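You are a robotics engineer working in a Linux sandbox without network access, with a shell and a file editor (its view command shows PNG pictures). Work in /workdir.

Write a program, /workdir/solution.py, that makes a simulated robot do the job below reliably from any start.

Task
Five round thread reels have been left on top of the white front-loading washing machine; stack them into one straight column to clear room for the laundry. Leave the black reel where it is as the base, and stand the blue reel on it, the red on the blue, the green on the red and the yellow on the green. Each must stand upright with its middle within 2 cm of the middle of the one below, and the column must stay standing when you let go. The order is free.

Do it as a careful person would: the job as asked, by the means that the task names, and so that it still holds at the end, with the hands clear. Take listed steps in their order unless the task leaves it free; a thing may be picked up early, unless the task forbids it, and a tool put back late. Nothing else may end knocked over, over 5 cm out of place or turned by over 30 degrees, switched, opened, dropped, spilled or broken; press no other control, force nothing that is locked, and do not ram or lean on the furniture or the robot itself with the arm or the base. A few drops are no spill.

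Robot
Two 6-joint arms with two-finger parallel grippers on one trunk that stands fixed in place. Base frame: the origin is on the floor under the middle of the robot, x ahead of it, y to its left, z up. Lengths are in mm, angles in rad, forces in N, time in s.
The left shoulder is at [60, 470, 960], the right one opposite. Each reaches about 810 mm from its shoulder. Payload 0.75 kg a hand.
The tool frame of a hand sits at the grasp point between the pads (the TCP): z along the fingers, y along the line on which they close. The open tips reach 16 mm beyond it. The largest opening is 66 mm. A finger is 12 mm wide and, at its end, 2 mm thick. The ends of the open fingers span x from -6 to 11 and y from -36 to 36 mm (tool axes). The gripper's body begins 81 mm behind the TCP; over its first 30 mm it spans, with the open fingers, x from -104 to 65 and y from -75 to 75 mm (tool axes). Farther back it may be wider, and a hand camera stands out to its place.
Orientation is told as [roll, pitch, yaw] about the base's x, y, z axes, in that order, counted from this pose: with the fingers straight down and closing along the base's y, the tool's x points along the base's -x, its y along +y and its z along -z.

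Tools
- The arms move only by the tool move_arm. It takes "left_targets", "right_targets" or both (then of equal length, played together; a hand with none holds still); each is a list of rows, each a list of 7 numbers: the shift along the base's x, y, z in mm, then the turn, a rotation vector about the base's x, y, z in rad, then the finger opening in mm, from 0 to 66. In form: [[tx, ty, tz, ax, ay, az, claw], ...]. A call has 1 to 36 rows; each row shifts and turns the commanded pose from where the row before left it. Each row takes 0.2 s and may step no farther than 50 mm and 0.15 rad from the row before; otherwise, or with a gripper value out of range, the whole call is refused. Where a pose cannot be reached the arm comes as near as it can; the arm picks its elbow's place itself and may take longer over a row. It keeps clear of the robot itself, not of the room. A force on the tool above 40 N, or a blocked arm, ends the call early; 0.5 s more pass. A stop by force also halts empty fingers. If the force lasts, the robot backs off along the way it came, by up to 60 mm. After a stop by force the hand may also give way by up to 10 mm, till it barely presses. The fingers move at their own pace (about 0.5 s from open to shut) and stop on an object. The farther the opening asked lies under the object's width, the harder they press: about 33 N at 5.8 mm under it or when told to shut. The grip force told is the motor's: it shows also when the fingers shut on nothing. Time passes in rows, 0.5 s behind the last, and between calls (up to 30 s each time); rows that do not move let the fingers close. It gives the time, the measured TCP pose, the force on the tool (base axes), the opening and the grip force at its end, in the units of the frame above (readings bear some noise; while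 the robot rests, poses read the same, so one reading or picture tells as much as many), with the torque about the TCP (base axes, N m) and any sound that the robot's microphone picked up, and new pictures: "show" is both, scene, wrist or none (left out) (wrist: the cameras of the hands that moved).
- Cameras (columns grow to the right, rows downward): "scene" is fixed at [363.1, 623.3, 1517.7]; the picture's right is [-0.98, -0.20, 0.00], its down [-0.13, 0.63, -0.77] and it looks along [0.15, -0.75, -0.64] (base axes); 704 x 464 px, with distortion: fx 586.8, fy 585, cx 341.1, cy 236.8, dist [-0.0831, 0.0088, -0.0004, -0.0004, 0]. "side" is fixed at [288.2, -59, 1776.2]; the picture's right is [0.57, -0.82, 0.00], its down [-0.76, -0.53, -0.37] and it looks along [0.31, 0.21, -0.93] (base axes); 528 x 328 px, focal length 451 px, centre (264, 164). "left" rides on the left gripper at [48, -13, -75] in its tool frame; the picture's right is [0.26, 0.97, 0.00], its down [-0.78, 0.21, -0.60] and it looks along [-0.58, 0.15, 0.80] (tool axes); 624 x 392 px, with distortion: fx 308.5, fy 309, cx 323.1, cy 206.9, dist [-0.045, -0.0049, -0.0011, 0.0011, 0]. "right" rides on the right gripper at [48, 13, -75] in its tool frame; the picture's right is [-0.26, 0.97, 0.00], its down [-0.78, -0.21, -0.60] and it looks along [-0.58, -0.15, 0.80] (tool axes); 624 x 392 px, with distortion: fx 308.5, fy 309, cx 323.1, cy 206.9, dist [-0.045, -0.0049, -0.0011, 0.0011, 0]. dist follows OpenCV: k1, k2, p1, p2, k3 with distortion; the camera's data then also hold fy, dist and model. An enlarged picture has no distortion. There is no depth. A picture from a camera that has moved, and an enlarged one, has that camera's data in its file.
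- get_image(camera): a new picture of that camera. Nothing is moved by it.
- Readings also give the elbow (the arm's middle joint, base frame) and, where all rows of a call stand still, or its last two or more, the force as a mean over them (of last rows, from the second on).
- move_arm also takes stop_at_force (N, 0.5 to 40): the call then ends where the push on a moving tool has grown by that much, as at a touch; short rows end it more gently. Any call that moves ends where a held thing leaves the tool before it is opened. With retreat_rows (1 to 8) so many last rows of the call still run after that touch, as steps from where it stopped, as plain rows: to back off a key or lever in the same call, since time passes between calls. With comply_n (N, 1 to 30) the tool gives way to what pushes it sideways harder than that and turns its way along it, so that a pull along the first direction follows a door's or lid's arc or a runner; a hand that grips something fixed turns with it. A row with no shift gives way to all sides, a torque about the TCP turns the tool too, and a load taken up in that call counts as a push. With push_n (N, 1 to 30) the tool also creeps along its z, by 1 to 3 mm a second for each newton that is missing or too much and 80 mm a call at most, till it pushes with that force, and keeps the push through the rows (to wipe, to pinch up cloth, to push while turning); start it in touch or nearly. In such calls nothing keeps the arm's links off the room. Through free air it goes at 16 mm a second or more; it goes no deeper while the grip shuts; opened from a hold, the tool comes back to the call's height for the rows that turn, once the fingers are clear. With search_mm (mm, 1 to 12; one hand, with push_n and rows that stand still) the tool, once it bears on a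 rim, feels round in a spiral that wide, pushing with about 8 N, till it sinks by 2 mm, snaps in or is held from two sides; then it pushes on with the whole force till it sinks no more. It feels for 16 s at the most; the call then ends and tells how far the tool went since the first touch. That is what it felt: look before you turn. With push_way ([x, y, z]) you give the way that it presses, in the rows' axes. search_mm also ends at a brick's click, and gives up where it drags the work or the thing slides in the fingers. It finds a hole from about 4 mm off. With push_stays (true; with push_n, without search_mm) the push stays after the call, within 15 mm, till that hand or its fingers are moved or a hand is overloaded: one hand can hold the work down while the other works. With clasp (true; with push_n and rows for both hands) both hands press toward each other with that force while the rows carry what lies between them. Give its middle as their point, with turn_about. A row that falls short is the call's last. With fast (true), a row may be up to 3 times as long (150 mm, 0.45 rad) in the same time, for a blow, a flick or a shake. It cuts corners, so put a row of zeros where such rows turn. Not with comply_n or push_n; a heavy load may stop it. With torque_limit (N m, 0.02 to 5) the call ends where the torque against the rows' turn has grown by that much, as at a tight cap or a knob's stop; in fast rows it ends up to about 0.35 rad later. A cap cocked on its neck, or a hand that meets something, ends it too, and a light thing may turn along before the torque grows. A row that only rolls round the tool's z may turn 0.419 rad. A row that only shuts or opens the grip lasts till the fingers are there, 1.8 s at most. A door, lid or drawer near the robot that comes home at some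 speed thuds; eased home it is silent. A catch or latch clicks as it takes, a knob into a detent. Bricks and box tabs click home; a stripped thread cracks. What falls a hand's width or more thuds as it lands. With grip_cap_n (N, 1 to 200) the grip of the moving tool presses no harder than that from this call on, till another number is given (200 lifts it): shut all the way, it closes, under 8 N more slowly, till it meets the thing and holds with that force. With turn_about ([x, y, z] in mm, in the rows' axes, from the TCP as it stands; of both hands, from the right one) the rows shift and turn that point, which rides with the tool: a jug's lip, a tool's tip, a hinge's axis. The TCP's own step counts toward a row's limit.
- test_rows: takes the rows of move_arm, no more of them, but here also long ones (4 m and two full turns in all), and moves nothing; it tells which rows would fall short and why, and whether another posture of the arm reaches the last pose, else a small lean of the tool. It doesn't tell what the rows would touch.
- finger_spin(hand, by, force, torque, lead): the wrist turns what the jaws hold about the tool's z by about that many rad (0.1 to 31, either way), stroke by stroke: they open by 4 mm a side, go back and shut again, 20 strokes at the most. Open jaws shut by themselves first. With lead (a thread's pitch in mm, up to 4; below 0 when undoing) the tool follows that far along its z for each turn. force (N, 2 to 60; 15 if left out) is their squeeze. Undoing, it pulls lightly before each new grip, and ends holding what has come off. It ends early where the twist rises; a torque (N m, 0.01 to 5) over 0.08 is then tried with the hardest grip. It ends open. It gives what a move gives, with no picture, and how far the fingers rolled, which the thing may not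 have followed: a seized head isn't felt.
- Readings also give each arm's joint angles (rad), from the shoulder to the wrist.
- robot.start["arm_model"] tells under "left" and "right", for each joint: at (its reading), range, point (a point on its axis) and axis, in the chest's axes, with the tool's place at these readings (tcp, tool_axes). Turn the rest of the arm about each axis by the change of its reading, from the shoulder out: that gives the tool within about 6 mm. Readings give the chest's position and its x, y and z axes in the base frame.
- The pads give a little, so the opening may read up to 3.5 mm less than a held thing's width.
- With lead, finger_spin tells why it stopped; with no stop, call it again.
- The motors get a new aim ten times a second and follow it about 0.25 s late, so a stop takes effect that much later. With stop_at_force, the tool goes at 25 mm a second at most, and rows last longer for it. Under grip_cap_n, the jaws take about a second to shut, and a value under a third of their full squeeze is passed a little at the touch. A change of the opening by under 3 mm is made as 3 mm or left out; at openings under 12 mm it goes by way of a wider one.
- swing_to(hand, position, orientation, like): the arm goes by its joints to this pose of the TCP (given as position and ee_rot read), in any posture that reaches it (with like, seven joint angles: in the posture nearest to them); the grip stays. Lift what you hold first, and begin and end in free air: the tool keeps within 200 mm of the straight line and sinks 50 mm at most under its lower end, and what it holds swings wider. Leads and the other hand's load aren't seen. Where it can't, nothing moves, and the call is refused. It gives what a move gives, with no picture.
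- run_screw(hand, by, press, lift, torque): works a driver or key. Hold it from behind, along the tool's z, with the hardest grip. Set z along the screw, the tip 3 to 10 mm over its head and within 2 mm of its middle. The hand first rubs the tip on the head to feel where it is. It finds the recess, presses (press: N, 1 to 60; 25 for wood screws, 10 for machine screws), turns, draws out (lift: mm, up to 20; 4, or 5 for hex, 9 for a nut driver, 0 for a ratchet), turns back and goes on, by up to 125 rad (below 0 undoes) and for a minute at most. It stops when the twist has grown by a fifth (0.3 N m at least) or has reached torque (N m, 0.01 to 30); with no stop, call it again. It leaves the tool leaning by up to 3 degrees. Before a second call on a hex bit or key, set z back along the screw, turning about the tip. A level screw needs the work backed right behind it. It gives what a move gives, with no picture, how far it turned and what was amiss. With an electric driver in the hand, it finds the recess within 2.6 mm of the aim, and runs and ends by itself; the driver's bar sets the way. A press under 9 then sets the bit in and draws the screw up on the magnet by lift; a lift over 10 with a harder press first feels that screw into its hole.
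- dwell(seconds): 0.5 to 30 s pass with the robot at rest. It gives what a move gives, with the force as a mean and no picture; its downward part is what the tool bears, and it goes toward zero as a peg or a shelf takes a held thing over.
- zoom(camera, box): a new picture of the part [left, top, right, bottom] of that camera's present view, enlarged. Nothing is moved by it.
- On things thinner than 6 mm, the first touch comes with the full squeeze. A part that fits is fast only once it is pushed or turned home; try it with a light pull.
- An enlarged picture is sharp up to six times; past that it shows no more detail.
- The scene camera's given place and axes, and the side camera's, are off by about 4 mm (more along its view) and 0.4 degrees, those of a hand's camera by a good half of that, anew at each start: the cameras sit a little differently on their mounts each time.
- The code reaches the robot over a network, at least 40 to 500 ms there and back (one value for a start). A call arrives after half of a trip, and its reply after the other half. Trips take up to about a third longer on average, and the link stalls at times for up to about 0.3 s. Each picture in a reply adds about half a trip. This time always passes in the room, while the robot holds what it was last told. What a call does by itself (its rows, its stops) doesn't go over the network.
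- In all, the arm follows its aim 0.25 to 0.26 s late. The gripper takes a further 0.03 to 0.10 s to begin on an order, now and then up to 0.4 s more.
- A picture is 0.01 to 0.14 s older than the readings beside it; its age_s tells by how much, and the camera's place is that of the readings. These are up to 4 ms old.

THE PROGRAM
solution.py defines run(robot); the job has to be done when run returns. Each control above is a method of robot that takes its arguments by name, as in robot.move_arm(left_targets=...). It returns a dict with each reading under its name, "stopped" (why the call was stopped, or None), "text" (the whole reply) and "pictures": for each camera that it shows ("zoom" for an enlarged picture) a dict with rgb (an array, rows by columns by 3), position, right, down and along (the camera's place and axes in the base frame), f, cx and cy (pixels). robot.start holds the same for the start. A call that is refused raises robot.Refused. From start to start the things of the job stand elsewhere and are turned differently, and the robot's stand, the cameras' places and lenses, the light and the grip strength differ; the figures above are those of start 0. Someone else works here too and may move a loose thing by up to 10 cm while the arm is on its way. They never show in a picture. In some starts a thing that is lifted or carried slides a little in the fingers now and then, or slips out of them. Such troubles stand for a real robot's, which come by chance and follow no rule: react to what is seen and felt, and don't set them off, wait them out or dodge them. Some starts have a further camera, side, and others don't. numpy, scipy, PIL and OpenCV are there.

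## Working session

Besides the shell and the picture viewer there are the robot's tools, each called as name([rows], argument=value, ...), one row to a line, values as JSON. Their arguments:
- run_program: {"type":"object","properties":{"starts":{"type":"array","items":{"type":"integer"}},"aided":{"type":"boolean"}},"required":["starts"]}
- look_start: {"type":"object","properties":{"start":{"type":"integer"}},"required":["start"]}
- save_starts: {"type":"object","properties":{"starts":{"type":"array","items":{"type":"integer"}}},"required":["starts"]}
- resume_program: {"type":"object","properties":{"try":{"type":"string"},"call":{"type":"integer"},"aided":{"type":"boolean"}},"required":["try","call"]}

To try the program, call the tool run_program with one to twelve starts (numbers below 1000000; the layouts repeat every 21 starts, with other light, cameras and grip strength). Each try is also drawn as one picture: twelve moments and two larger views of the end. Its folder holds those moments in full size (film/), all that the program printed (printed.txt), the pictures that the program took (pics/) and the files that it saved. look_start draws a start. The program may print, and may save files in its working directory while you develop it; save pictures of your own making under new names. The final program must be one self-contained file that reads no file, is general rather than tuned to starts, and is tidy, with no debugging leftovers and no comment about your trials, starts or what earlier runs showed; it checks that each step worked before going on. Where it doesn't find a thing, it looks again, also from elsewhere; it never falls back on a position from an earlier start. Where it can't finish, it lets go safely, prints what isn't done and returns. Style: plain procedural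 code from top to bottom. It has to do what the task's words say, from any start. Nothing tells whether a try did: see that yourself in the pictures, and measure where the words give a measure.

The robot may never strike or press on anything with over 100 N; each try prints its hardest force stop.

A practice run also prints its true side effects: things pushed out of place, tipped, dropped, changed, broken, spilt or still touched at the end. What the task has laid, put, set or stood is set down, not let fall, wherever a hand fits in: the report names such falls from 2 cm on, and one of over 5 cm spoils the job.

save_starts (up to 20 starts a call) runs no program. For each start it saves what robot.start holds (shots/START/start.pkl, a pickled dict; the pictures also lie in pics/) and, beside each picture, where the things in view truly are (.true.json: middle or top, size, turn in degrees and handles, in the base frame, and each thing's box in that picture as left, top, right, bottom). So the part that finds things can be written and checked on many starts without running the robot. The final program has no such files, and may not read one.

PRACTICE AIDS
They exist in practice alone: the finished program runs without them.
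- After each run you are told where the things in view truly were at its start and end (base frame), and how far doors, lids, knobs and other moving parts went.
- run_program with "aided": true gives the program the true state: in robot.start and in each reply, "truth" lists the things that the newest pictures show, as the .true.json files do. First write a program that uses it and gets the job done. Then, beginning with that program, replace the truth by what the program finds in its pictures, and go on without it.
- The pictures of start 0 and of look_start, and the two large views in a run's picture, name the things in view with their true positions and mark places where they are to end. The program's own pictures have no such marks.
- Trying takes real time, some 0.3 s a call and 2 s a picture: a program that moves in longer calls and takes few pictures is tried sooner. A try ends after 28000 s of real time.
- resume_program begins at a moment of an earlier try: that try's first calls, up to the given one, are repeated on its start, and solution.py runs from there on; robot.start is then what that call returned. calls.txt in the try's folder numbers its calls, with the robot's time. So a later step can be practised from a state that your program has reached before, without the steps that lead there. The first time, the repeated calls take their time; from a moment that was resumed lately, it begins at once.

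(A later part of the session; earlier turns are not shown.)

```bash
cd /workdir && cat build.sh && wc -l src/* && cat src/1_head.py && cat src/debug.py
```

```text
#!/bin/sh
cd /workdir; cat src/1_head.py src/2_vision.py src/3_arm.py src/4_plan.py src/5_job.py > solution.py
[ -n "$2" ] && cat "$2" >> solution.py
[ "$1" = debug ] && cat src/debug.py >> solution.py
python3 -c "import ast;ast.parse(open('/workdir/solution.py').read())"
   79 src/1_head.py
  197 src/2_vision.py
  182 src/3_arm.py
  263 src/4_plan.py
  415 src/5_job.py
   89 src/debug.py
 1225 total
"""Stack five thread reels into one column: black (left in place), blue, red, green, yellow.

The fixed camera finds the reels. The hand's camera guides each grasp, and measures the held
reel against the one below while it is set down. Lengths are in mm, angles in rad.
"""
import itertools

import cv2
import numpy as np
from numpy.lib.stride_tricks import sliding_window_view
from scipy.optimize import least_squares
from scipy.spatial import Delaunay
from scipy.spatial.transform import Rotation

ORDER = ("black", "blue", "red", "green", "yellow")
HUES = {"blue": (222, 20), "red": (358, 15), "green": (118, 30), "yellow": (46, 10), "cork": (30, 7)}

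# A reel is a faceted roll of thread between two white flanges.
HEIGHT, FLANGE, THREAD, THREAD_HALF, FACETS = 55.0, 16.0, 14.4, 24.5, 14
CORK_RADIUS, CORK_HEIGHT = 14.0, 30.0
OUTLINE_POINTS = 24                             # on each side and each end of a reel's thread

# The space in front of the robot in which things are sought.
SPACE_X, SPACE_Y, SPACE_Z = (300, 900), (-480, 480), (700, 1050)

# Joints: waist, shoulder, elbow, forearm roll, wrist bend, wrist spin. A joint rests off its command
# by its sag and trails it by its friction, so commands are sent ahead by as much.
SAG = np.array([0, 23, -4, 0, -2, 0]) * 1e-3
FRICTION = np.array([1.2, 17, 4, 2, 3.5, 1]) * 1e-3
LEAD_LIMIT = np.array([12, 45, 28, 20, 20, 20]) * 1e-3
JOINTS_LOW = np.array([-2.9, 0.19, 0.22, -3.0, 0.16, -3.0])     # clear of the stops and of a straight elbow or wrist
JOINTS_HIGH = np.array([2.9, 3.0, 2.6, 3.0, 2.15, 3.0])
STRETCHED, ELBOW_STEP = 1.15, 0.14      # under this bend the elbow moves in steps, in turns with the shoulder

PITCHES = np.radians(np.arange(20, 56, 5))      # slants of the fingers below the level
SWINGS = np.radians(np.arange(-60, 61, 10))     # turns of the fingers off the arm's direction
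LEANS = np.radians([0, 4, 8])                   # of a reel that is set down at the end of the arm's reach
ROOMY = 24.0                                    # a clearance that needs no more
OPEN_WIDE, OPEN_TO_PICK, OPEN_LOW = 66.0, 58.0, 46.0     # the last for a lying reel, close over the top
RETREAT = (80.0, 48.0)                          # up and back, to get the fingers clear of a reel
HAND_CAMERA = np.array([48.0, 0.0, -75.0])      # its place in the tool frame, seen from the side
HOVER = 8.0                                     # height over its place at which a reel is lined up
ROUNDS = 20                                     # tries at taking a reel, in all

UP = np.array([0.0, 0.0, 1.0])


class Setback(Exception):
    """A step did not work as planned; the robot backs off and looks again."""


# ---------------------------------------------------------------- geometry

def unit(vector):
    return vector / np.linalg.norm(vector, axis=-1, keepdims=True)


def heading(angle):
    return np.array([np.cos(angle), np.sin(angle), 0.0])


def rotation(vector):
    return Rotation.from_rotvec(vector).as_matrix()


def turn_between(start, end):
    """The smallest rotation that takes one unit vector to another."""
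    normal = np.cross(start, end)
    sine = np.linalg.norm(normal)
    return rotation(normal * np.arctan2(sine, start @ end) / max(sine, 1e-9))


def grid(*ranges):
    return np.stack(np.meshgrid(*ranges, indexing="ij"), -1).reshape(-1, len(ranges)).astype(float)


def ramp(value, zero, one):
    return np.clip((value - zero) / (one - zero), 0, 1)



# ======== DEBUG
import time as _time, traceback as _tb
np.set_printoptions(suppress=True, precision=1, linewidth=200)
import builtins as _b
_OUT=open('log.txt','w')
def print(*a,**k):
    _b.print(*a,file=_OUT,flush=True)
    if not str(a[0]).startswith((' ','SURVEY','PLAN')): _b.print(*[str(x)[:600] for x in a])
_TILES=[]; _N=[0]; _LABEL=['']
def _wrap(name):
    def deco(f):
        old=globals()[name]
        globals()[name]=lambda *a,**k: f(old,*a,**k)
    return deco
@_wrap('fit_reel')
def _(old,picture,mask,start,axis,*a):
    r=old(picture,mask,start,axis,*a)
    im=np.ascontiguousarray(picture['rgb'][:,:,::-1]).copy()
    px=project(picture,outline(picture['position'],r[0],r[1],0.1)[0])
    for p in px[::2]: cv2.circle(im,(int(round(p[0])),int(round(p[1]))),1,(255,0,255),-1)
    c=np.clip(px.mean(0),[110,110],np.array(im.shape[1::-1])-110).astype(int)
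    im=cv2.resize(im[c[1]-110:c[1]+110,c[0]-110:c[0]+110],(176,176),interpolation=cv2.INTER_AREA)
    cv2.putText(im,'%d q%.2f v%.2f'%(len(_TILES),r[2],r[3]),(2,170),0,0.45,(0,255,255),1)
    _TILES.append(im); _LABEL[0]='#%d q%.2f v%.2f'%(len(_TILES)-1,r[2],r[3])
    return r
@_wrap('confirm')
def _(old,picture,room,colour,c,a):
    r=old(picture,room,colour,c,a)
    if r is None or room['top'] is None: print('   confirm',colour,_LABEL[0],c,None if r is None else r[0])
    return r
@_wrap('survey')
def _(old,robot,room):
    old(robot,room); print('SURVEY top %.1f'%(room['top'] or 0),{k:(v[0].round(1).tolist()+([] if v[1][2] else v[1].round(2).tolist())) for k,v in room['reels'].items()},[(c.round().tolist(),r) for c,r in room['corks'] or ()])
@_wrap('register')
def _(old,arm,picture,colour,reel,reach):
    s,t=arm['shift'],arm['tilt']; r=old(arm,picture,colour,reel,reach)
    print('   reg',colour,reach,r,_LABEL[0],'dshift',arm['shift']-s,'shift',arm['shift'],'tilt',np.degrees(Rotation.from_matrix(arm['tilt']).as_rotvec()))
    return r
@_wrap('measure_held')
def _(old,arm,picture):
    try: old(arm,picture)
    finally:
        h=arm['held']; print('   held',_LABEL[0],h['centre'],'pitch %.1f roll %.1f'%(np.degrees(np.arcsin(-h['axis'][2])),np.degrees(h['axis'][1])),'open',arm['opening'])
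@_wrap('move')
def _(old,robot,arm,poses,pace=14.0):
    p0=hand_pose(arm)[0]; old(robot,arm,poses,pace); p,R=hand_pose(arm)
    print('      move',arm['name'][0],len(poses),'by',poses[-1][0]-p0,'err',p-poses[-1][0],np.degrees(Rotation.from_matrix(R@poses[-1][1].T).as_rotvec()),'lag',((joints_for(arm,arm['aim'])-arm['joints'])*1e3).round(),'q',arm['joints'][1:],'F %.0f'%np.linalg.norm(_LAST[0][arm['name']+'_ft_force']),'t',_LAST[0]['t'])
@_wrap('foot_offset')
def _(old,arm,target):
    r=old(arm,target); print('   FOOT beside %.1f gap %.1f'%r); return r
@_wrap('plan_next')
def _(old,room,level):
    t=_time.process_time(); plan=old(room,level); r,poses,arm,colour,spot=plan; z=poses[-1][1][:,2]
    print('PLAN',colour,arm['name'],'pitch %.0f swing %.0f'%(np.degrees(np.arcsin(-z[2])),np.degrees(np.arctan2(z[1],z[0])-bearing(arm,poses[-1][0]))),'direct' if spot is None else 'RELAY %s'%spot,'rate %.1f'%r,'cpu %.1f'%(_time.process_time()-t))
    return plan
@_wrap('best_place')
def _(old,room,arm,held,target):
    r=old(room,arm,held,target)
    if 'tries' in held: print('   place way: rate %.1f swing %.0f'%(r[0],np.degrees(np.arctan2(r[1][1],r[1][0])-bearing(arm,target))))
    return r
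_LOG=[]; _LAST=[None]
@_wrap('send')
def _(old,robot,arm,rows):
    b=arm['joints']
    try: old(robot,arm,rows)
    finally:
        r=_LAST[0]; n=arm['name']
        _LOG.append(np.r_[n=='left',r['t'],len(rows),joints_for(arm,arm['aim']),arm['joints'],b,r[n+'_joint angles'],r[n+'_ft_force'],arm['way'],bool(r['stopped'])])
class _Robot:
    def __init__(s,r): s._r=r; s.start=r.start; s.Refused=r.Refused
    def __getattr__(s,n):
        def call(**k):
            r=getattr(s._r,n)(**k); _N[0]+=1
            if n=='move_arm': _LAST[0]=r
            odd=[l for l in r['text'].split('\n') if not l.startswith(('t:','left_','right_','chest','stops so far','stopped in')) and 'times; it has' not in l and 'joints allow a turn' not in l]
            if n in ('move_arm','swing_to') and (r['stopped'] or odd): print('!!! call',_N[0],'t',r.get('t'),r['stopped'],odd)
            return r
        return call
@_wrap('run')
def _(old,robot):
    try: old(_Robot(robot))
    except Exception: print('CRASH',_tb.format_exc())
    finally:
        np.save('log.npy',np.array(_LOG))
        T=_TILES+[np.zeros((176,176,3),np.uint8)]*(-len(_TILES)%60)
        for b in range(0,len(T),60):
            cv2.imwrite('fits%d.jpg'%(b//60),np.vstack([np.hstack(T[b+i:b+i+10]) for i in range(0,60,10)]))
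```

```bash
cd /workdir && cat src/2_vision.py
```

```text
# ---------------------------------------------------------------- pictures

def project(picture, points):
    """The pixels (column, row) of points in the base frame."""
    offset = points - picture["position"]
    depth = np.maximum(offset @ picture["along"], 1.0)
    x, y = offset @ picture["right"] / depth, offset @ picture["down"] / depth
    if picture.get("dist") is not None:
        k1, k2, p1, p2, k3 = picture["dist"][:5]
        r2 = np.minimum(x * x + y * y, 2.0)
        radial = 1 + r2 * (k1 + r2 * (k2 + r2 * k3))
        x, y = (x * radial + 2 * p1 * x * y + p2 * (r2 + 2 * x * x),
                y * radial + 2 * p2 * x * y + p1 * (r2 + 2 * y * y))
    focal_y = picture.get("fy") or picture["f"]
    return np.stack([picture["cx"] + picture["f"] * x, picture["cy"] + focal_y * y], -1) - 0.5


def in_view(image, pixels, margin=0):
    return ((pixels >= margin) & (pixels <= np.array(image.shape[1::-1]) - 1 - margin)).all(-1)


def look_up(image, pixels):
    """The image's values at the nearest pixels."""
    index = np.clip(pixels + 0.5, 0, np.array(image.shape[1::-1]) - 1).astype(int)
    return image[index[..., 1], index[..., 0]]


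def colour_mask(picture, colour):
    """How well each pixel has the colour, from 0 to 1, with the picture's pale parts taken as white."""
    smooth = np.exp(cv2.GaussianBlur(np.log(picture["rgb"].astype(np.float32) + 8), (0, 0), 0.7)) - 8
    pixels = smooth[::3, ::3].reshape(-1, 3)
    white = np.maximum(np.median(pixels[pixels.min(1) >= np.percentile(pixels.min(1), 80)], axis=0), 60)
    hue, saturation, brightness = cv2.split(cv2.cvtColor(np.maximum(smooth, 0) / white, cv2.COLOR_RGB2HSV))
    if colour == "black":
        return ramp(brightness, 0.42, 0.28) * ramp(saturation * brightness, 0.14, 0.08)
    if colour == "white":
        return ramp(brightness, 0.3, 0.45) * ramp(saturation, 0.35, 0.25)
    middle, width = HUES[colour]
    off = np.abs((hue - middle + 180) % 360 - 180)
    return (ramp(off, width + 8, width) * ramp(saturation, 0.22, 0.4)
            * ramp(saturation * brightness, 0.03, 0.07))


def reel_points(eye, centres, axis, places, overhang=0.0):
    """Points given as (toward the eye, sideways, along the axis), for reels at these centres.
    With an overhang, they crowd into the part of the thread that the nearer flange does not hide."""
    sideways = unit(np.cross(axis, eye - centres))
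    toward = np.cross(sideways, axis)
    slope = ((eye - centres) @ axis) / ((eye - centres) * toward).sum(-1)
    hidden = np.clip(overhang * slope[..., None], -30, 30)
    heights = places[:, 2] * (1 - np.abs(hidden) / (2 * THREAD_HALF)) - hidden / 2
    return (centres[..., None, :] + places[:, :1] * toward[..., None, :]
            + places[:, 1:2] * sideways[..., None, :] + heights[..., None] * axis)


def match_reels(picture, mask, centres, axis):
    """For each centre: how well a reel there has the colour inside its outline and not outside."""
    eye, arc = picture["position"], np.linspace(-0.9, 0.9, 5)
    inside = np.array([THREAD * heading(a) + h * UP for a in arc for h in np.linspace(-21, 21, 7)])
    outside = np.array([[0, side * 18, h] for side in (-1, 1) for h in np.linspace(-21, 21, 7)]
                       + [FLANGE * heading(a) + h * UP for a in arc for h in (-27, 27)])
    scores = np.zeros(len(centres))
    pixels = project(picture, reel_points(eye, centres, axis, inside[[14, 17, 20]], 3.0))
    likely = np.flatnonzero((look_up(mask, pixels) * in_view(mask, pixels)).max(1) > 0.5)
    for places, overhang, sign in ((inside, 3.0, 1), (outside, 0.0, -1)):
        pixels = project(picture, reel_points(eye, centres[likely], axis, places, overhang))
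        seen = in_view(mask, pixels)
        scores[likely] += sign * (look_up(mask, pixels) * seen).sum(1) / (seen.sum(1) + 1)
        likely = likely[scores[likely] > 0.3]
    return scores


def outline(eye, centre, axis, spin):
    """Points on the visible edge of a reel's thread, each with a neighbour along that edge
    and one outside of it. spin is the angle from the eye's direction to a corner of the facets."""
    count, facet = OUTLINE_POINTS, 2 * np.pi / FACETS
    height = (eye - centre) @ axis
    distance = np.linalg.norm(eye - centre - height * axis)
    corners = spin + facet * np.arange(FACETS)
    bearings = np.sin(corners) / (distance - THREAD * np.cos(corners))
    along, arc = np.linspace(-22, 22, count), np.linspace(-1.1, 1.1, count)
    flats = np.cos(facet / 2) / np.cos((arc - spin) % facet - facet / 2)
    points, tangents, outward = [], [], []
    for sign in (-1, 1):
        corner = corners[np.argmax(sign * bearings)]
        points.append(np.outer(along, UP) + THREAD * heading(corner))
        tangents.append(np.tile(UP, (count, 1)))
        outward.append(np.tile([0, sign, 0], (count, 1)))
        radius = flats * (FLANGE if sign * height > THREAD_HALF else THREAD)
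        points.append(np.c_[radius * np.cos(arc), radius * np.sin(arc), np.full(count, sign * THREAD_HALF)])
        tangents.append(np.c_[-np.sin(arc), np.cos(arc), np.zeros(count)])
        outward.append(np.tile(sign * UP, (count, 1)))
    points = np.vstack(points)
    places = np.vstack([points, points + 0.3 * np.vstack(tangents), points + 0.3 * np.vstack(outward)])
    overhang = np.tile(np.repeat([7.0, 0.0], count), 6) * (abs(height) > THREAD_HALF)
    return reel_points(eye, centre, axis, places, overhang).reshape(3, -1, 3)


def find_edges(picture, mask, shape, reach, scale):
    """Where the thread ends, within reach pixels across the outline: pixels, normals, which were found.
    That is the first sharp step outward. Thread in shade is merely dark, and its sides have a pale sheen."""
    pixels, ahead, outside = project(picture, shape)
    normals = unit((ahead - pixels)[:, ::-1] * [1, -1])
    normals *= np.sign((normals * (outside - pixels)).sum(1, keepdims=True))
    sheen = int(5 * scale)
    steps = np.arange(-np.ceil(reach) - 4 - sheen / 2, np.ceil(reach) + 4.1, 0.5)
    probes = (pixels[:, None] + steps[:, None] * normals[:, None]).astype(np.float32)
    colours, coloured = (cv2.remap(image.astype(np.float32), probes, None, cv2.INTER_LINEAR,
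                                   borderMode=cv2.BORDER_REPLICATE) for image in (picture["rgb"], mask))
    grey = colours.min(2)
    level = np.median(grey[coloured > 0.5]) if (coloured > 0.5).any() else 0
    thread = sliding_window_view(((coloured > 0.3) | (grey < 1.4 * level + 24))[:, :-12], sheen + 5, axis=1)
    on_side = (np.arange(len(pixels)) // OUTLINE_POINTS % 2 == 0)[:, None]
    by_thread = np.where(on_side, thread.any(2), thread[:, :, -5:].any(2))
    step, slope = (np.linalg.norm(colours[:, span:] - colours[:, :-span], axis=2)[:, sheen:] for span in (4, 16))
    before, peak, after = step[:, 5:-7], step[:, 6:-6], step[:, 7:-5]
    sharp = by_thread & (peak == sliding_window_view(step[:, 3:-3], 7, axis=1).max(2)) & (peak > 0.33 * slope)
    sharp &= peak > np.maximum(18, 0.3 * (peak * sharp).max(1, keepdims=True))
    nudge = np.clip(0.25 * (before - after) / np.minimum(before - 2 * peak + after, -1e-6), -0.5, 0.5)
    first = sharp.argmax(1)
    edges = pixels + (steps[first + 8 + sheen] + nudge[np.arange(len(pixels)), first])[:, None] * normals
    has_colour = (coloured > 0.5).any(1).mean() > 0.1
    return edges, normals, in_view(mask, edges, 3) & sharp.any(1) & has_colour


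def fit_reel(picture, mask, start, axis, expected, spread, tilt_spread):
    """Fit the reel's outline to the picture, beginning at start. What the picture leaves open is
    taken from the expected centre and the given axis, within the spreads.
    Gives the centre, the axis, the share of the visible outline that fits and the share that is visible."""
    eye = picture["position"]
    scale = picture["f"] / max((start - eye) @ picture["along"], 30)
    sideways = unit(np.cross(axis, eye - start))
    tilts = np.array([sideways, np.cross(sideways, axis)])

    def shape(state):
        return outline(eye, state[:3], unit(axis + state[3:5] @ tilts), state[5])

    def misses(state, edges, normals, found, softness):
        miss = ((project(picture, shape(state)[0]) - edges) * normals).sum(1)[found] / softness
        return np.r_[np.sign(miss) * np.sqrt(np.log1p(miss ** 2)) * min(softness, 0.7),
                     (state[:3] - expected) / spread, state[3:5] / tilt_spread]

    def solve(state, edge_data, softness):
        return least_squares(misses, state, args=(*edge_data, softness), max_nfev=12,
                             x_scale=[1, 1, 1, 0.02, 0.02, 0.1], diff_step=1e-6)

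    state = np.r_[start, 0, 0, 0.1]
    for reach in (5.0, 2.5, 1.2):
        edge_data = find_edges(picture, mask, shape(state), max(reach * scale, 2), scale)
        state = solve(state, edge_data, max(0.3 * reach * scale, 0.6)).x
    edge_data = find_edges(picture, mask, shape(state), max(0.8 * scale, 2), scale)
    spins = 0.05 + np.arange(4) * np.pi / (2 * FACETS)
    state = min((solve(np.r_[state[:5], spin], edge_data, 0.5) for spin in spins), key=lambda s: s.cost).x
    edges, normals, found = find_edges(picture, mask, shape(state), max(1.5 * scale, 3), scale)
    pixels = project(picture, shape(state)[0])
    visible = in_view(mask, pixels, 3)
    fits = found & (np.abs(((pixels - edges) * normals).sum(1)) < max(0.3 * scale, 0.7))
    return state[:3], unit(axis + state[3:5] @ tilts), fits.sum() / max(visible.sum(), 16), visible.mean()


def reel_candidates(picture, colour, heights, axes, step):
    """The few places, at these heights and with these axes, that look most like the reel."""
    mask = colour_mask(picture, colour)
    centres = grid(np.arange(*SPACE_X, step), np.arange(*SPACE_Y, step), heights)
    pixels = project(picture, centres)
    near = cv2.dilate(mask, np.ones((21, 21), np.uint8))
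    centres = centres[in_view(mask, pixels) & (look_up(near, pixels) > 0.5)]
    if not len(centres):
        return []
    pixels = project(picture, centres)
    scores = np.array([match_reels(picture, mask, centres, axis) for axis in axes])
    candidates = []
    while scores.max() > 0.4 and len(candidates) < 3:
        which, best = np.unravel_index(scores.argmax(), scores.shape)
        candidates.append((scores[which, best], centres[best], axes[which]))
        size = picture["f"] * HEIGHT / np.linalg.norm(centres[best] - picture["position"])
        scores[:, np.linalg.norm(pixels - pixels[best], axis=1) < 0.6 * size] = 0
    return candidates


def cork_in(picture, top, others):
    """The middle of the cork that stands on the white top, or None. others: middles of things that are not it."""
    mask, white = colour_mask(picture, "cork"), colour_mask(picture, "white")
    centres = grid(np.arange(*SPACE_X, 3), np.arange(*SPACE_Y, 3), [top + CORK_HEIGHT / 2])
    pixels = project(picture, centres)
    centres = centres[in_view(mask, pixels) & (look_up(mask, pixels) > 0.5)]
    for other in others:
        sight_line = unit(other - picture["position"])
        centres = centres[np.linalg.norm(np.cross(centres - other, sight_line), axis=1) > 36]
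    ring = np.array([np.cos(a) * picture["right"] + np.sin(a) * picture["down"]
                     for a in np.linspace(0, 2 * np.pi, 12, endpoint=False)])
    inner, outer = (project(picture, centres[:, None] + radius * ring) for radius in (7, 22))
    scores = look_up(mask, inner).mean(1) - look_up(mask, outer).mean(1)
    scores *= look_up(white, outer).mean(1) > 0.45
    return centres[scores.argmax()] if len(scores) and scores.max() > 0.8 else None
```

```bash
cd /workdir && cat src/3_arm.py
```

```text
# ---------------------------------------------------------------- arms
# A pose is (position, rotation matrix) of the TCP. The arm reads its pose some millimetres and
# degrees off; "shift" and "tilt" take a reading to the room, as the hand's camera last found them.

def new_arm(start, name):
    model = start["arm_model"][name]
    shoulder, elbow, wrist = (np.array(model["point"][i]) for i in (1, 3, 5))
    arm = {"name": name, "shoulder": shoulder + start["chest position"],
           "upper": np.linalg.norm(elbow - shoulder), "fore": np.linalg.norm(wrist - elbow),
           "hand": np.linalg.norm(model["tcp"] - wrist), "shift": np.zeros(3), "tilt": np.eye(3),
           "grip": OPEN_WIDE, "held": None, "away": False, "way": np.zeros(6), "failed": []}
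    take_reading(arm, start)
    arm["home"], arm["aim"] = arm["read"], pose_at(arm, arm["joints"] + SAG / 2)
    return arm


def take_reading(arm, reply):
    name = arm["name"]
    turn = Rotation.from_euler("xyz", reply[name + "_ee_rot"]).as_matrix() @ np.diag([-1.0, 1.0, -1.0])
    arm["read"] = (np.array(reply[name + "_position"]), turn)
    arm["joints"] = joints_for(arm, arm["read"])
    arm["opening"] = reply[name + "_opening"]


def in_room(arm, pose):
    return pose[0] + arm["shift"], arm["tilt"] @ pose[1]


def as_read(arm, pose):
    return pose[0] - arm["shift"], arm["tilt"].T @ pose[1]


def hand_pose(arm):
    return in_room(arm, arm["read"])


def wrist_from_shoulder(arm, pose):
    return pose[0] - arm["hand"] * pose[1][:, 2] - arm["shoulder"]


def forearm_frame(joints):
    return Rotation.from_euler("ZY", [joints[0], joints[2] - joints[1]]).as_matrix()


def joints_for(arm, pose):
    """The joint angles for a read pose, elbow up, with the wrist always bent the same way."""
    upper, fore, wrist = arm["upper"], arm["fore"], wrist_from_shoulder(arm, pose)
    distance = np.clip(np.linalg.norm(wrist), 100, upper + fore - 2)
    elbow = np.arccos((distance ** 2 - upper ** 2 - fore ** 2) / (2 * upper * fore))
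    rise = np.arcsin(unit(wrist)[2]) + np.arcsin(fore * np.sin(elbow) / distance)
    base = np.array([np.arctan2(wrist[1], wrist[0]), rise, elbow])
    x, y, z = (forearm_frame(base).T @ pose[1]).T
    return np.r_[base, np.arctan2(z[1], -z[2]), np.arccos(np.clip(z[0], -1, 1)), np.arctan2(y[0], -x[0])]


def joint_margin(joints):
    """How far the joints are from the ends of their safe ranges."""
    return min((joints - JOINTS_LOW).min(), (JOINTS_HIGH - joints).min())


def elbow_at(arm, joints):
    return arm["shoulder"] + arm["upper"] * (np.cos(joints[1]) * heading(joints[0]) + np.sin(joints[1]) * UP)


def pose_at(arm, joints):
    """The read pose at these joint angles."""
    forearm = forearm_frame(joints)
    hand = forearm @ Rotation.from_euler("XYX", joints[3:]).as_matrix()
    return (elbow_at(arm, joints) + arm["fore"] * forearm[:, 0] + arm["hand"] * hand[:, 0],
            hand[:, ::-1] * [-1, 1, 1])


def raised_pose(arm, height, back=0.0):
    """The hand's pose so much higher, and drawn back by so much, or more if the arm would have to stretch."""
    position, turn = hand_pose(arm)
    outward, along = wrist_from_shoulder(arm, arm["read"]), unit(np.cross(turn[:, 1], UP))
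    back = max(back, height * min(outward[2] / abs(outward @ along), 0.6))
    return position + height * UP - back * np.sign(outward @ along) * along, turn


def check_motion(arm, reply):
    """See that a motion ran through and that a held reel is still there."""
    take_reading(arm, reply)
    trouble = reply["stopped"] or ("out of reach" in reply["text"] and "out of reach")
    if trouble:
        arm["aim"], arm["way"] = pose_at(arm, arm["joints"] + SAG), np.zeros(6)
    if arm["held"] and arm["opening"] < THREAD:
        colour, arm["held"] = arm["held"]["colour"], None
        raise Setback(f"the {colour} reel slipped out of the fingers")
    if trouble:
        raise Setback(f"the {arm['name']} arm was stopped: {trouble}")


def send(robot, arm, aims):
    """Take the commanded pose through these read poses, in a row each where the step allows it."""
    rows = []
    for start, end in zip([arm["aim"]] + aims, aims):
        shift, turn = end[0] - start[0], Rotation.from_matrix(end[1] @ start[1].T).as_rotvec()
        count = int(max(np.linalg.norm(shift) / 48, np.linalg.norm(turn) / 0.145)) + 1
        rows += [[*map(float, np.r_[shift, turn] / count), arm["grip"]]] * count
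    for first in range(0, len(rows), 36):
        reply = robot.move_arm(**{arm["name"] + "_targets": rows[first:first + 36]})
        arm["aim"], arm["away"] = aims[-1], True
        check_motion(arm, reply)


def swing_home(robot, arm):
    """Swing from near the home pose into it, which sets the commanded pose to a known one."""
    position, orientation, like = ([float(value) for value in robot.start[arm["name"] + key]]
                                   for key in ("_position", "_ee_rot", "_joint angles"))
    try:
        reply = robot.swing_to(hand=arm["name"], position=position, orientation=orientation, like=like)
    except robot.Refused:
        return
    arm["aim"], arm["way"] = arm["home"], np.zeros(6)
    check_motion(arm, reply)


def set_grip(robot, arm, opening):
    arm["grip"] = float(opening)
    send(robot, arm, [arm["aim"]] * 2)


def stages(arm, joints, goal):
    """The joint angles by which to reach the goal. When a stretched arm draws in or reaches out,
    the friction of shoulder and elbow adds up to a force reading near the limit.
    There they move in turns, the one that raises the hand first."""
    change = goal - joints
    if change[1] * change[2] <= 0 or min(joints[2], goal[2]) > STRETCHED:
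        return [goal]
    border = np.clip((STRETCHED - joints[2]) / change[2], 0, 1)
    first, last, lowering = (0, border, 2) if change[2] > 0 else (border, 1, 1)
    count = 1 + int((last - first) * min(2 * abs(change[1]), abs(change[2])) / ELBOW_STEP)
    marks = joints + np.outer(np.linspace(first, last, count + 1), change)
    found = [marks[0]] if first > 0 else []
    for start, end in zip(marks, marks[1:]):
        position, leaning = pose_at(arm, np.where(np.arange(6) == lowering, start, end))
        turn = pose_at(arm, end)[1]
        found += [joints_for(arm, (position + arm["hand"] * (turn - leaning)[:, 2], turn)), end]
    return found + [goal] if last < 1 else found


def move(robot, arm, poses, pace=14.0):
    """Go through the poses by the joints, pace mm a row, easing into each and leading sag and friction.
    A joint that goes on a little the same way keeps the lead that it has."""
    aims, joints = [], arm["joints"]
    lead = np.clip(joints_for(arm, arm["aim"]) - joints, SAG - LEAD_LIMIT, SAG + LEAD_LIMIT)
    for pose in poses:
        for goal in stages(arm, joints, joints_for(arm, as_read(arm, pose))):
            change = goal - joints
            way = np.sign(change) * (np.abs(change) > 0.0007)
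            lead = np.where((way * arm["way"] > 0) & (np.abs(change) < 0.05), lead, SAG + way * FRICTION)
            distance = np.linalg.norm(pose_at(arm, goal)[0] - pose_at(arm, joints)[0])
            count = 2 + int(max(distance / pace, np.abs(change).max() / (0.005 * pace)))
            shares = (1 - np.cos(np.linspace(0, np.pi, count + 1))) / 2
            aims += [pose_at(arm, joints + share * change + lead) for share in shares]
            joints, arm["way"] = goal, way
    send(robot, arm, aims)


def settle(robot, arm, pose, within):
    """Move to the pose, and again while the reading is not within so many mm of it (in height, twice that)."""
    if joint_margin(joints_for(arm, as_read(arm, pose))) < 0:
        raise Setback(f"the {arm['name']} arm does not reach that pose")
    for _ in range(4):
        move(robot, arm, [pose], pace=8.0)
        if np.linalg.norm((hand_pose(arm)[0] - pose[0]) * [1, 1, 0.5]) < within:
            return


def hand_picture(robot, arm):
    """A new picture of the hand's camera, with the camera's place in the room."""
    reply = robot.get_image(camera=arm["name"])
    picture = dict(reply["pictures"][arm["name"]])
    if arm["name"] + "_position" in reply:
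        take_reading(arm, reply)
    picture["position"] = hand_pose(arm)[0] + arm["tilt"] @ (picture["position"] - arm["read"][0])
    for key in ("right", "down", "along"):
        picture[key] = arm["tilt"] @ picture[key]
    return picture
```

```bash
cd /workdir && cat src/4_plan.py
```

```text
# ---------------------------------------------------------------- planning

def hand_shape(opening):
    """Points on the fingers, their rail, the camera, its mount and the wrist, in the tool frame."""
    points = []
    for back, side in itertools.product(np.linspace(0, 96, 13), (-1, 1)):
        low, high, thick = max(-6 - 0.3 * back, -28), min(11 + 0.23 * back, 28), min(2 + 0.33 * back, 24)
        points += [[x, side * (opening / 2 + y), 16 - back]
                   for x, y in ((low, 0), (high, 0), (low, thick), (high, thick), ((low + high) / 2, thick))]
    points += [[x, y, z] for x, z in ((45, -72), (56, -76), (65, -88), (56, -100)) for y in (-24, 0, 24)]
    return np.vstack([points, grid((-28, 28), np.linspace(-75, 75, 11), (-81, -110)),
                      grid((-55, -104), (-24, 0, 24), (-104, -148)),
                      grid((-38, 0, 38), (-38, 0, 38), (-140, -170, -200))])


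def reel_shape(centre, axis):
    """Points round a reel."""
    around = np.array([FLANGE * heading(a) + h * UP for a in np.arange(12) * np.pi / 6
                       for h in (-HEIGHT / 2, 0, HEIGHT / 2)])
    return centre + around @ turn_between(UP, axis).T


def obstacles(room, arm, without=None):
    """What the arm has to keep clear of, as upright cylinders (x, y, radius, top)."""
    found = [[*cork[:2], radius, room["top"] + CORK_HEIGHT] for cork, radius in room["corks"] or ()]
    found += [[*hand_pose(other)[0][:2], 80, np.inf] for other in room["arms"] if other is not arm]
    for colour, (centre, axis) in room["reels"].items():
        if colour != without:
            rise = HEIGHT / 2 * abs(axis[2]) + FLANGE * np.hypot(*axis[:2])
            found += [[*(centre + h * axis)[:2], FLANGE, centre[2] + rise] for h in (-22, 0, 22)]
    return np.array(found)


def clearance(arm, joints, shape, things, top):
    """The least distance of the hand and forearm from the things; nearness to the top counts less."""
    position, turn = in_room(arm, pose_at(arm, joints))
    forearm = np.linspace(position - arm["hand"] * turn[:, 2], elbow_at(arm, joints) + arm["shift"], 10)
    points = np.vstack([position + shape @ turn.T, forearm])
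    beside = np.linalg.norm(points[:, None, :2] - things[:, :2], axis=2) - things[:, 2]
    above = points[:, None, 2] - things[:, 3]
    gaps = np.where((beside > 0) & (above > 0), np.hypot(beside, above), np.maximum(beside, above)).min(1)
    gaps[-len(forearm):] -= 40
    return min(gaps.min(), 3 * (points[:, 2].min() - top))


def rate(arm, poses, shape, things, top):
    """How good a way through these poses is; -inf where it is out of reach or not clear.
    A way counts less where it is like one that has failed."""
    path = np.array([joints_for(arm, as_read(arm, pose)) for pose in poses])
    margin = joint_margin(path)
    if margin < 0.03 or np.ptp(path[:, [3, 5]], axis=0).max() > 2.0:
        return -np.inf
    gap = min(clearance(arm, joints, shape, things, top) for joints in np.vstack([path, (path[1:] + path[:-1]) / 2]))
    if gap < 2:
        return -np.inf
    elbow, bend = path[:, [2, 4]].min(0)
    strain = 16 * max(0.8 - elbow, 0) + 22 * max(0.5 - elbow, 0) + 25 * max(0.45 - bend, 0) + 100 * max(0.12 - margin, 0)
    failures = sum(np.linalg.norm(position - poses[-1][0]) < 25 and np.linalg.norm(turn - poses[-1][1]) < 0.21
                   for position, turn in arm["failed"])
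    return min(gap, ROOMY) - strain - 7 * failures


def grip_turn(axis, way, pitch):
    """The hand's rotation at a reel: the fingers come along way, slanted toward the reel's foot."""
    z = np.cos(pitch) * way - np.sin(pitch) * axis
    x = -np.sin(pitch) * way - np.cos(pitch) * axis
    return np.column_stack([x, np.cross(z, x), z])


def bearing(arm, point):
    return np.arctan2(*(point - arm["shoulder"])[1::-1])


def is_upright(reel):
    return abs(reel[1][2]) > 0.95


def grip_rise(pitch):
    """How far above the reel's middle it is gripped, so that the camera stays off the top."""
    return max(0.5, 65 * np.cos(pitch) - 88 * np.sin(pitch) + 12 - HEIGHT / 2)


def pick_poses(reel, axis, way, pitch):
    """From the first look at a reel to the grasp."""
    turn = grip_turn(axis, way, pitch)
    if is_upright(reel):
        grasp, look = reel[0] + grip_rise(pitch) * axis, grip_turn(axis, way, max(pitch, np.radians(48)))
    else:
        grasp, look = reel[0] - (3 + OPEN_LOW / 2 * abs(turn[2, 1])) * way, turn
    return [(grasp - 140 * look[:, 2] + 12 * look[:, 0], look)] + [(grasp - back * turn[:, 2], turn) for back in (65, 25, 0)]


def best_pick(room, arm, colour, reel, pitch):
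    """The best rating and poses for taking the reel at this pitch."""
    things, shape = obstacles(room, arm, colour), hand_shape(OPEN_TO_PICK if is_upright(reel) else OPEN_LOW)
    if is_upright(reel):
        ways = [(UP, heading(bearing(arm, reel[0]) + swing), 3 * abs(swing)) for swing in SWINGS]
    else:
        down = unit(reel[1] * reel[1][2] - UP)
        ways = [(sign * reel[1], rotation(roll * reel[1]) @ down, 12 * abs(roll))
                for sign in (-1, 1) for roll in np.linspace(-0.3, 0.3, 7)]
    options = [(pick_poses(reel, axis, way, pitch), cost) for axis, way, cost in ways]
    return max(((rate(arm, poses, shape, things, room["top"]) - cost, poses) for poses, cost in options),
               key=lambda option: option[0])


def place_pose(held, target, way, lift, back=0.0, left=0.0):
    """The hand's pose with the held reel so far above, behind and to the left of its target.
    The reel stands square to the way, so it leans back a little where that rises."""
    across = unit(np.cross(UP, way))
    axis = np.cross(way, across)
    turn = grip_turn(axis, way, np.arcsin(-held["axis"][2]))
    turn = turn_between(turn @ held["axis"], axis) @ turn
    centre = target + HEIGHT / 2 * (axis - UP) + (lift + FLANGE * way[2]) * UP
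    return centre - turn @ held["centre"] - back * np.cross(across, UP) + left * across, turn


def place_poses(arm, held, target, way):
    """Two poses from which the hand's camera sees the reel below past the held one, and the way on to the target."""
    pitch, left = np.arcsin(-held["axis"][2]) - way[2], 56 if arm["name"] == "right" else -56
    look_pitch = np.clip(pitch, np.radians(40), np.radians(50))
    position, turn = place_pose(held, target, way, 46 + 220 * (look_pitch - np.radians(40)), 120, 1.7 * left)
    camera = turn @ (HAND_CAMERA - held["centre"])
    lift = np.clip((50 + np.hypot(*camera[:2])) * np.tan(pitch - 0.3) - camera[2] - HEIGHT / 2, -12, 30)
    return [(position, rotation((look_pitch - pitch) * np.cross(UP, way)) @ turn),
            place_pose(held, target, way, lift, 50, left), place_pose(held, target, way, 26, 50, left),
            place_pose(held, target, way, 20), place_pose(held, target, way, HOVER)]


def best_place(room, arm, held, target):
    """The best rating and way of approach for standing the held reel at the target."""
    things = obstacles(room, arm, held["colour"])
    things = things[np.linalg.norm(things[:, :2] - target[:2], axis=1) > 20]
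    shape = np.vstack([hand_shape(OPEN_TO_PICK), reel_shape(held["centre"], held["axis"])])
    best = (-np.inf, None)
    for lean, swing in itertools.product(LEANS, SWINGS):
        cost = 70 * lean + 3 * abs(swing)
        if ROOMY - cost > best[0]:
            way = unit(heading(bearing(arm, target) + swing) + lean * UP)
            poses = place_poses(arm, held, target, way)[0 if target[2] > room["top"] + HEIGHT else 3:]
            poses.insert(-1, place_pose(held, target, way, *RETREAT))
            best = max(best, (rate(arm, poses, shape, things, room["top"]) - cost, way), key=lambda option: option[0])
    return best


def best_carry(room, arm, colour, reel, target):
    """The best rating and pick poses for one arm to take the reel to the target."""
    best = (-np.inf, None)
    for pitch in PITCHES:
        pick_rating, poses = best_pick(room, arm, colour, reel, pitch)
        pitch_cost = 14 * abs(pitch - np.radians(46)) + 30 * max(np.radians(30) - pitch, 0)
        if pick_rating - pitch_cost > best[0]:
            axis = np.array([-np.cos(pitch), 0, -np.sin(pitch)])
            held = {"colour": colour, "axis": axis, "centre": -grip_rise(pitch) * axis}
            rating = min(pick_rating, best_place(room, arm, held, target)[0]) - pitch_cost
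            best = max(best, (rating, poses), key=lambda option: option[0])
    return best


def free_spots(room, colour):
    """Free places on the top, among where the reels stood at first, the easiest for both arms first."""
    spots = grid(np.arange(*SPACE_X, 15), np.arange(*SPACE_Y, 15), [room["top"] + HEIGHT / 2])
    spots = spots[room["ground"].find_simplex(spots[:, :2]) >= 0]
    things = obstacles(room, room["arms"][0], colour)
    free = (np.linalg.norm(spots[:, None, :2] - things[:, :2], axis=2) - things[:, 2]).min(1)
    far = np.max([np.linalg.norm(spots - arm["shoulder"], axis=1) for arm in room["arms"]], axis=0)
    chosen = []
    for spot in spots[np.argsort(far - 3 * np.minimum(free, 90))]:
        if all(np.linalg.norm(spot - other) > 35 for other in chosen):
            chosen.append(spot)
    return chosen[:6]


def place_in_column(room, level):
    """Where the reel of this level belongs: on the one below, which may still have to be stacked."""
    below = room["reels"].get(ORDER[level - 1]) if level else None
    stands = below is not None and np.linalg.norm(below[0] - room["base"] - (level - 1) * HEIGHT * UP) < HEIGHT / 2
    return below[0] + HEIGHT * UP if stands else room["base"] + level * HEIGHT * UP


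def grown(room, height):
    """The room as it will be when the column is so many reels high."""
    column = {ORDER[level]: (place_in_column(room, level), UP) for level in range(height)}
    return dict(room, reels={**room["reels"], **column})


def best_plan(plans):
    """A plan is (rating, pick poses, arm, colour, spot); with no spot the reel goes to its place in the column."""
    return max([(-np.inf,)] + plans, key=lambda plan: plan[0])


def plan_direct(room, colour, reel):
    target = place_in_column(room, ORDER.index(colour))
    return best_plan([(*best_carry(room, arm, colour, reel, target), arm, colour, None) for arm in room["arms"]])


def plan_relay(room, colour):
    """The best plan to stand the reel on a free spot, from which it can be stacked when its turn comes."""
    best, later = best_plan([]), grown(room, ORDER.index(colour))
    for spot in free_spots(room, colour):
        onward = plan_direct(later, colour, (spot, UP))[0]
        for arm in room["arms"] if onward - 7 > best[0] else ():
            rating, poses = best_carry(room, arm, colour, room["reels"][colour], spot)
            best = best_plan([best, (min(rating, onward) - 7, poses, arm, colour, spot)])
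    return best


def plan_reel(room, colour):
    direct = plan_direct(room, colour, room["reels"][colour])
    return direct if direct[0] > 10 else best_plan([direct, plan_relay(room, colour)])


def ease_of_pick(room, colour):
    return max(best_pick(room, arm, colour, room["reels"][colour], pitch)[0]
               for arm in room["arms"] for pitch in PITCHES[2::2])


def plan_next(room, level):
    """The plan for this level's reel. Before it comes a reel that the column is about to wall in,
    or one that stands in the way."""
    waiting = [colour for colour in ORDER[level + 1:] if colour in room["reels"]]
    for colour in waiting:
        final = ease_of_pick(grown(room, ORDER.index(colour)), colour)
        if final < 12 and ease_of_pick(grown(room, level + 1), colour) < min(ease_of_pick(room, colour) - 3, 14):
            plan = plan_relay(room, colour)
            if plan[0] + 4 > final:
                return plan
    best = plan_reel(room, ORDER[level])
    for colour in waiting if best[0] < 0 else ():
        cleared = dict(room, reels={other: reel for other, reel in room["reels"].items() if other != colour})
        if plan_reel(cleared, ORDER[level])[0] > best[0] + 5:
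            best = best_plan([best, plan_relay(room, colour)])
    if best[0] == -np.inf:
        raise Setback(f"no clear grasp reaches the {ORDER[level]} reel")
    return best


def gaps_along(room, arm, path):
    """The clearance of the arm and its load at these joint angles, allowing for its sag on the way."""
    things, shape, held = obstacles(room, arm) + [0, 0, 0, 12], hand_shape(arm["grip"]), arm["held"]
    if held:
        shape = np.vstack([shape, reel_shape(held["centre"], held["axis"])])
    return np.array([clearance(arm, joints, shape, things, room["top"]) for joints in path])


def travel(robot, room, arm, pose):
    """Go to a pose by a short clear way, drawing the hand in and up on the way where needed."""
    best = (np.inf, [])
    for inward, lift in itertools.product((0, 60, 120, 180), (0, 50, 100)):
        ends = [(p - inward * heading(bearing(arm, p)) + lift * UP, turn) for p, turn in (hand_pose(arm), pose)]
        for vias in (ends[:1], ends[1:], ends) if inward or lift else ([],):
            detour = len(vias) * (inward + lift + 30) / 300
            goals = [joints_for(arm, as_read(arm, step)) for step in vias + [pose]]
            if detour > best[0] or any(joint_margin(joints) < 0.1 for joints in goals[:-1]):
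                continue
            path = [arm["joints"]]
            for joints in goals:
                count = 2 + int(np.abs((joints - path[-1]) * [3, 3, 2, 1, 1, 0.5]).max() / 0.08)
                path += list(np.linspace(path[-1], joints, count)[1:])
            risk = np.exp((ROOMY - gaps_along(room, arm, path)) / 6).sum()
            best = min(best, (risk + detour, vias), key=lambda route: route[0])
    move(robot, arm, best[1] + [pose], pace=20.0)
```

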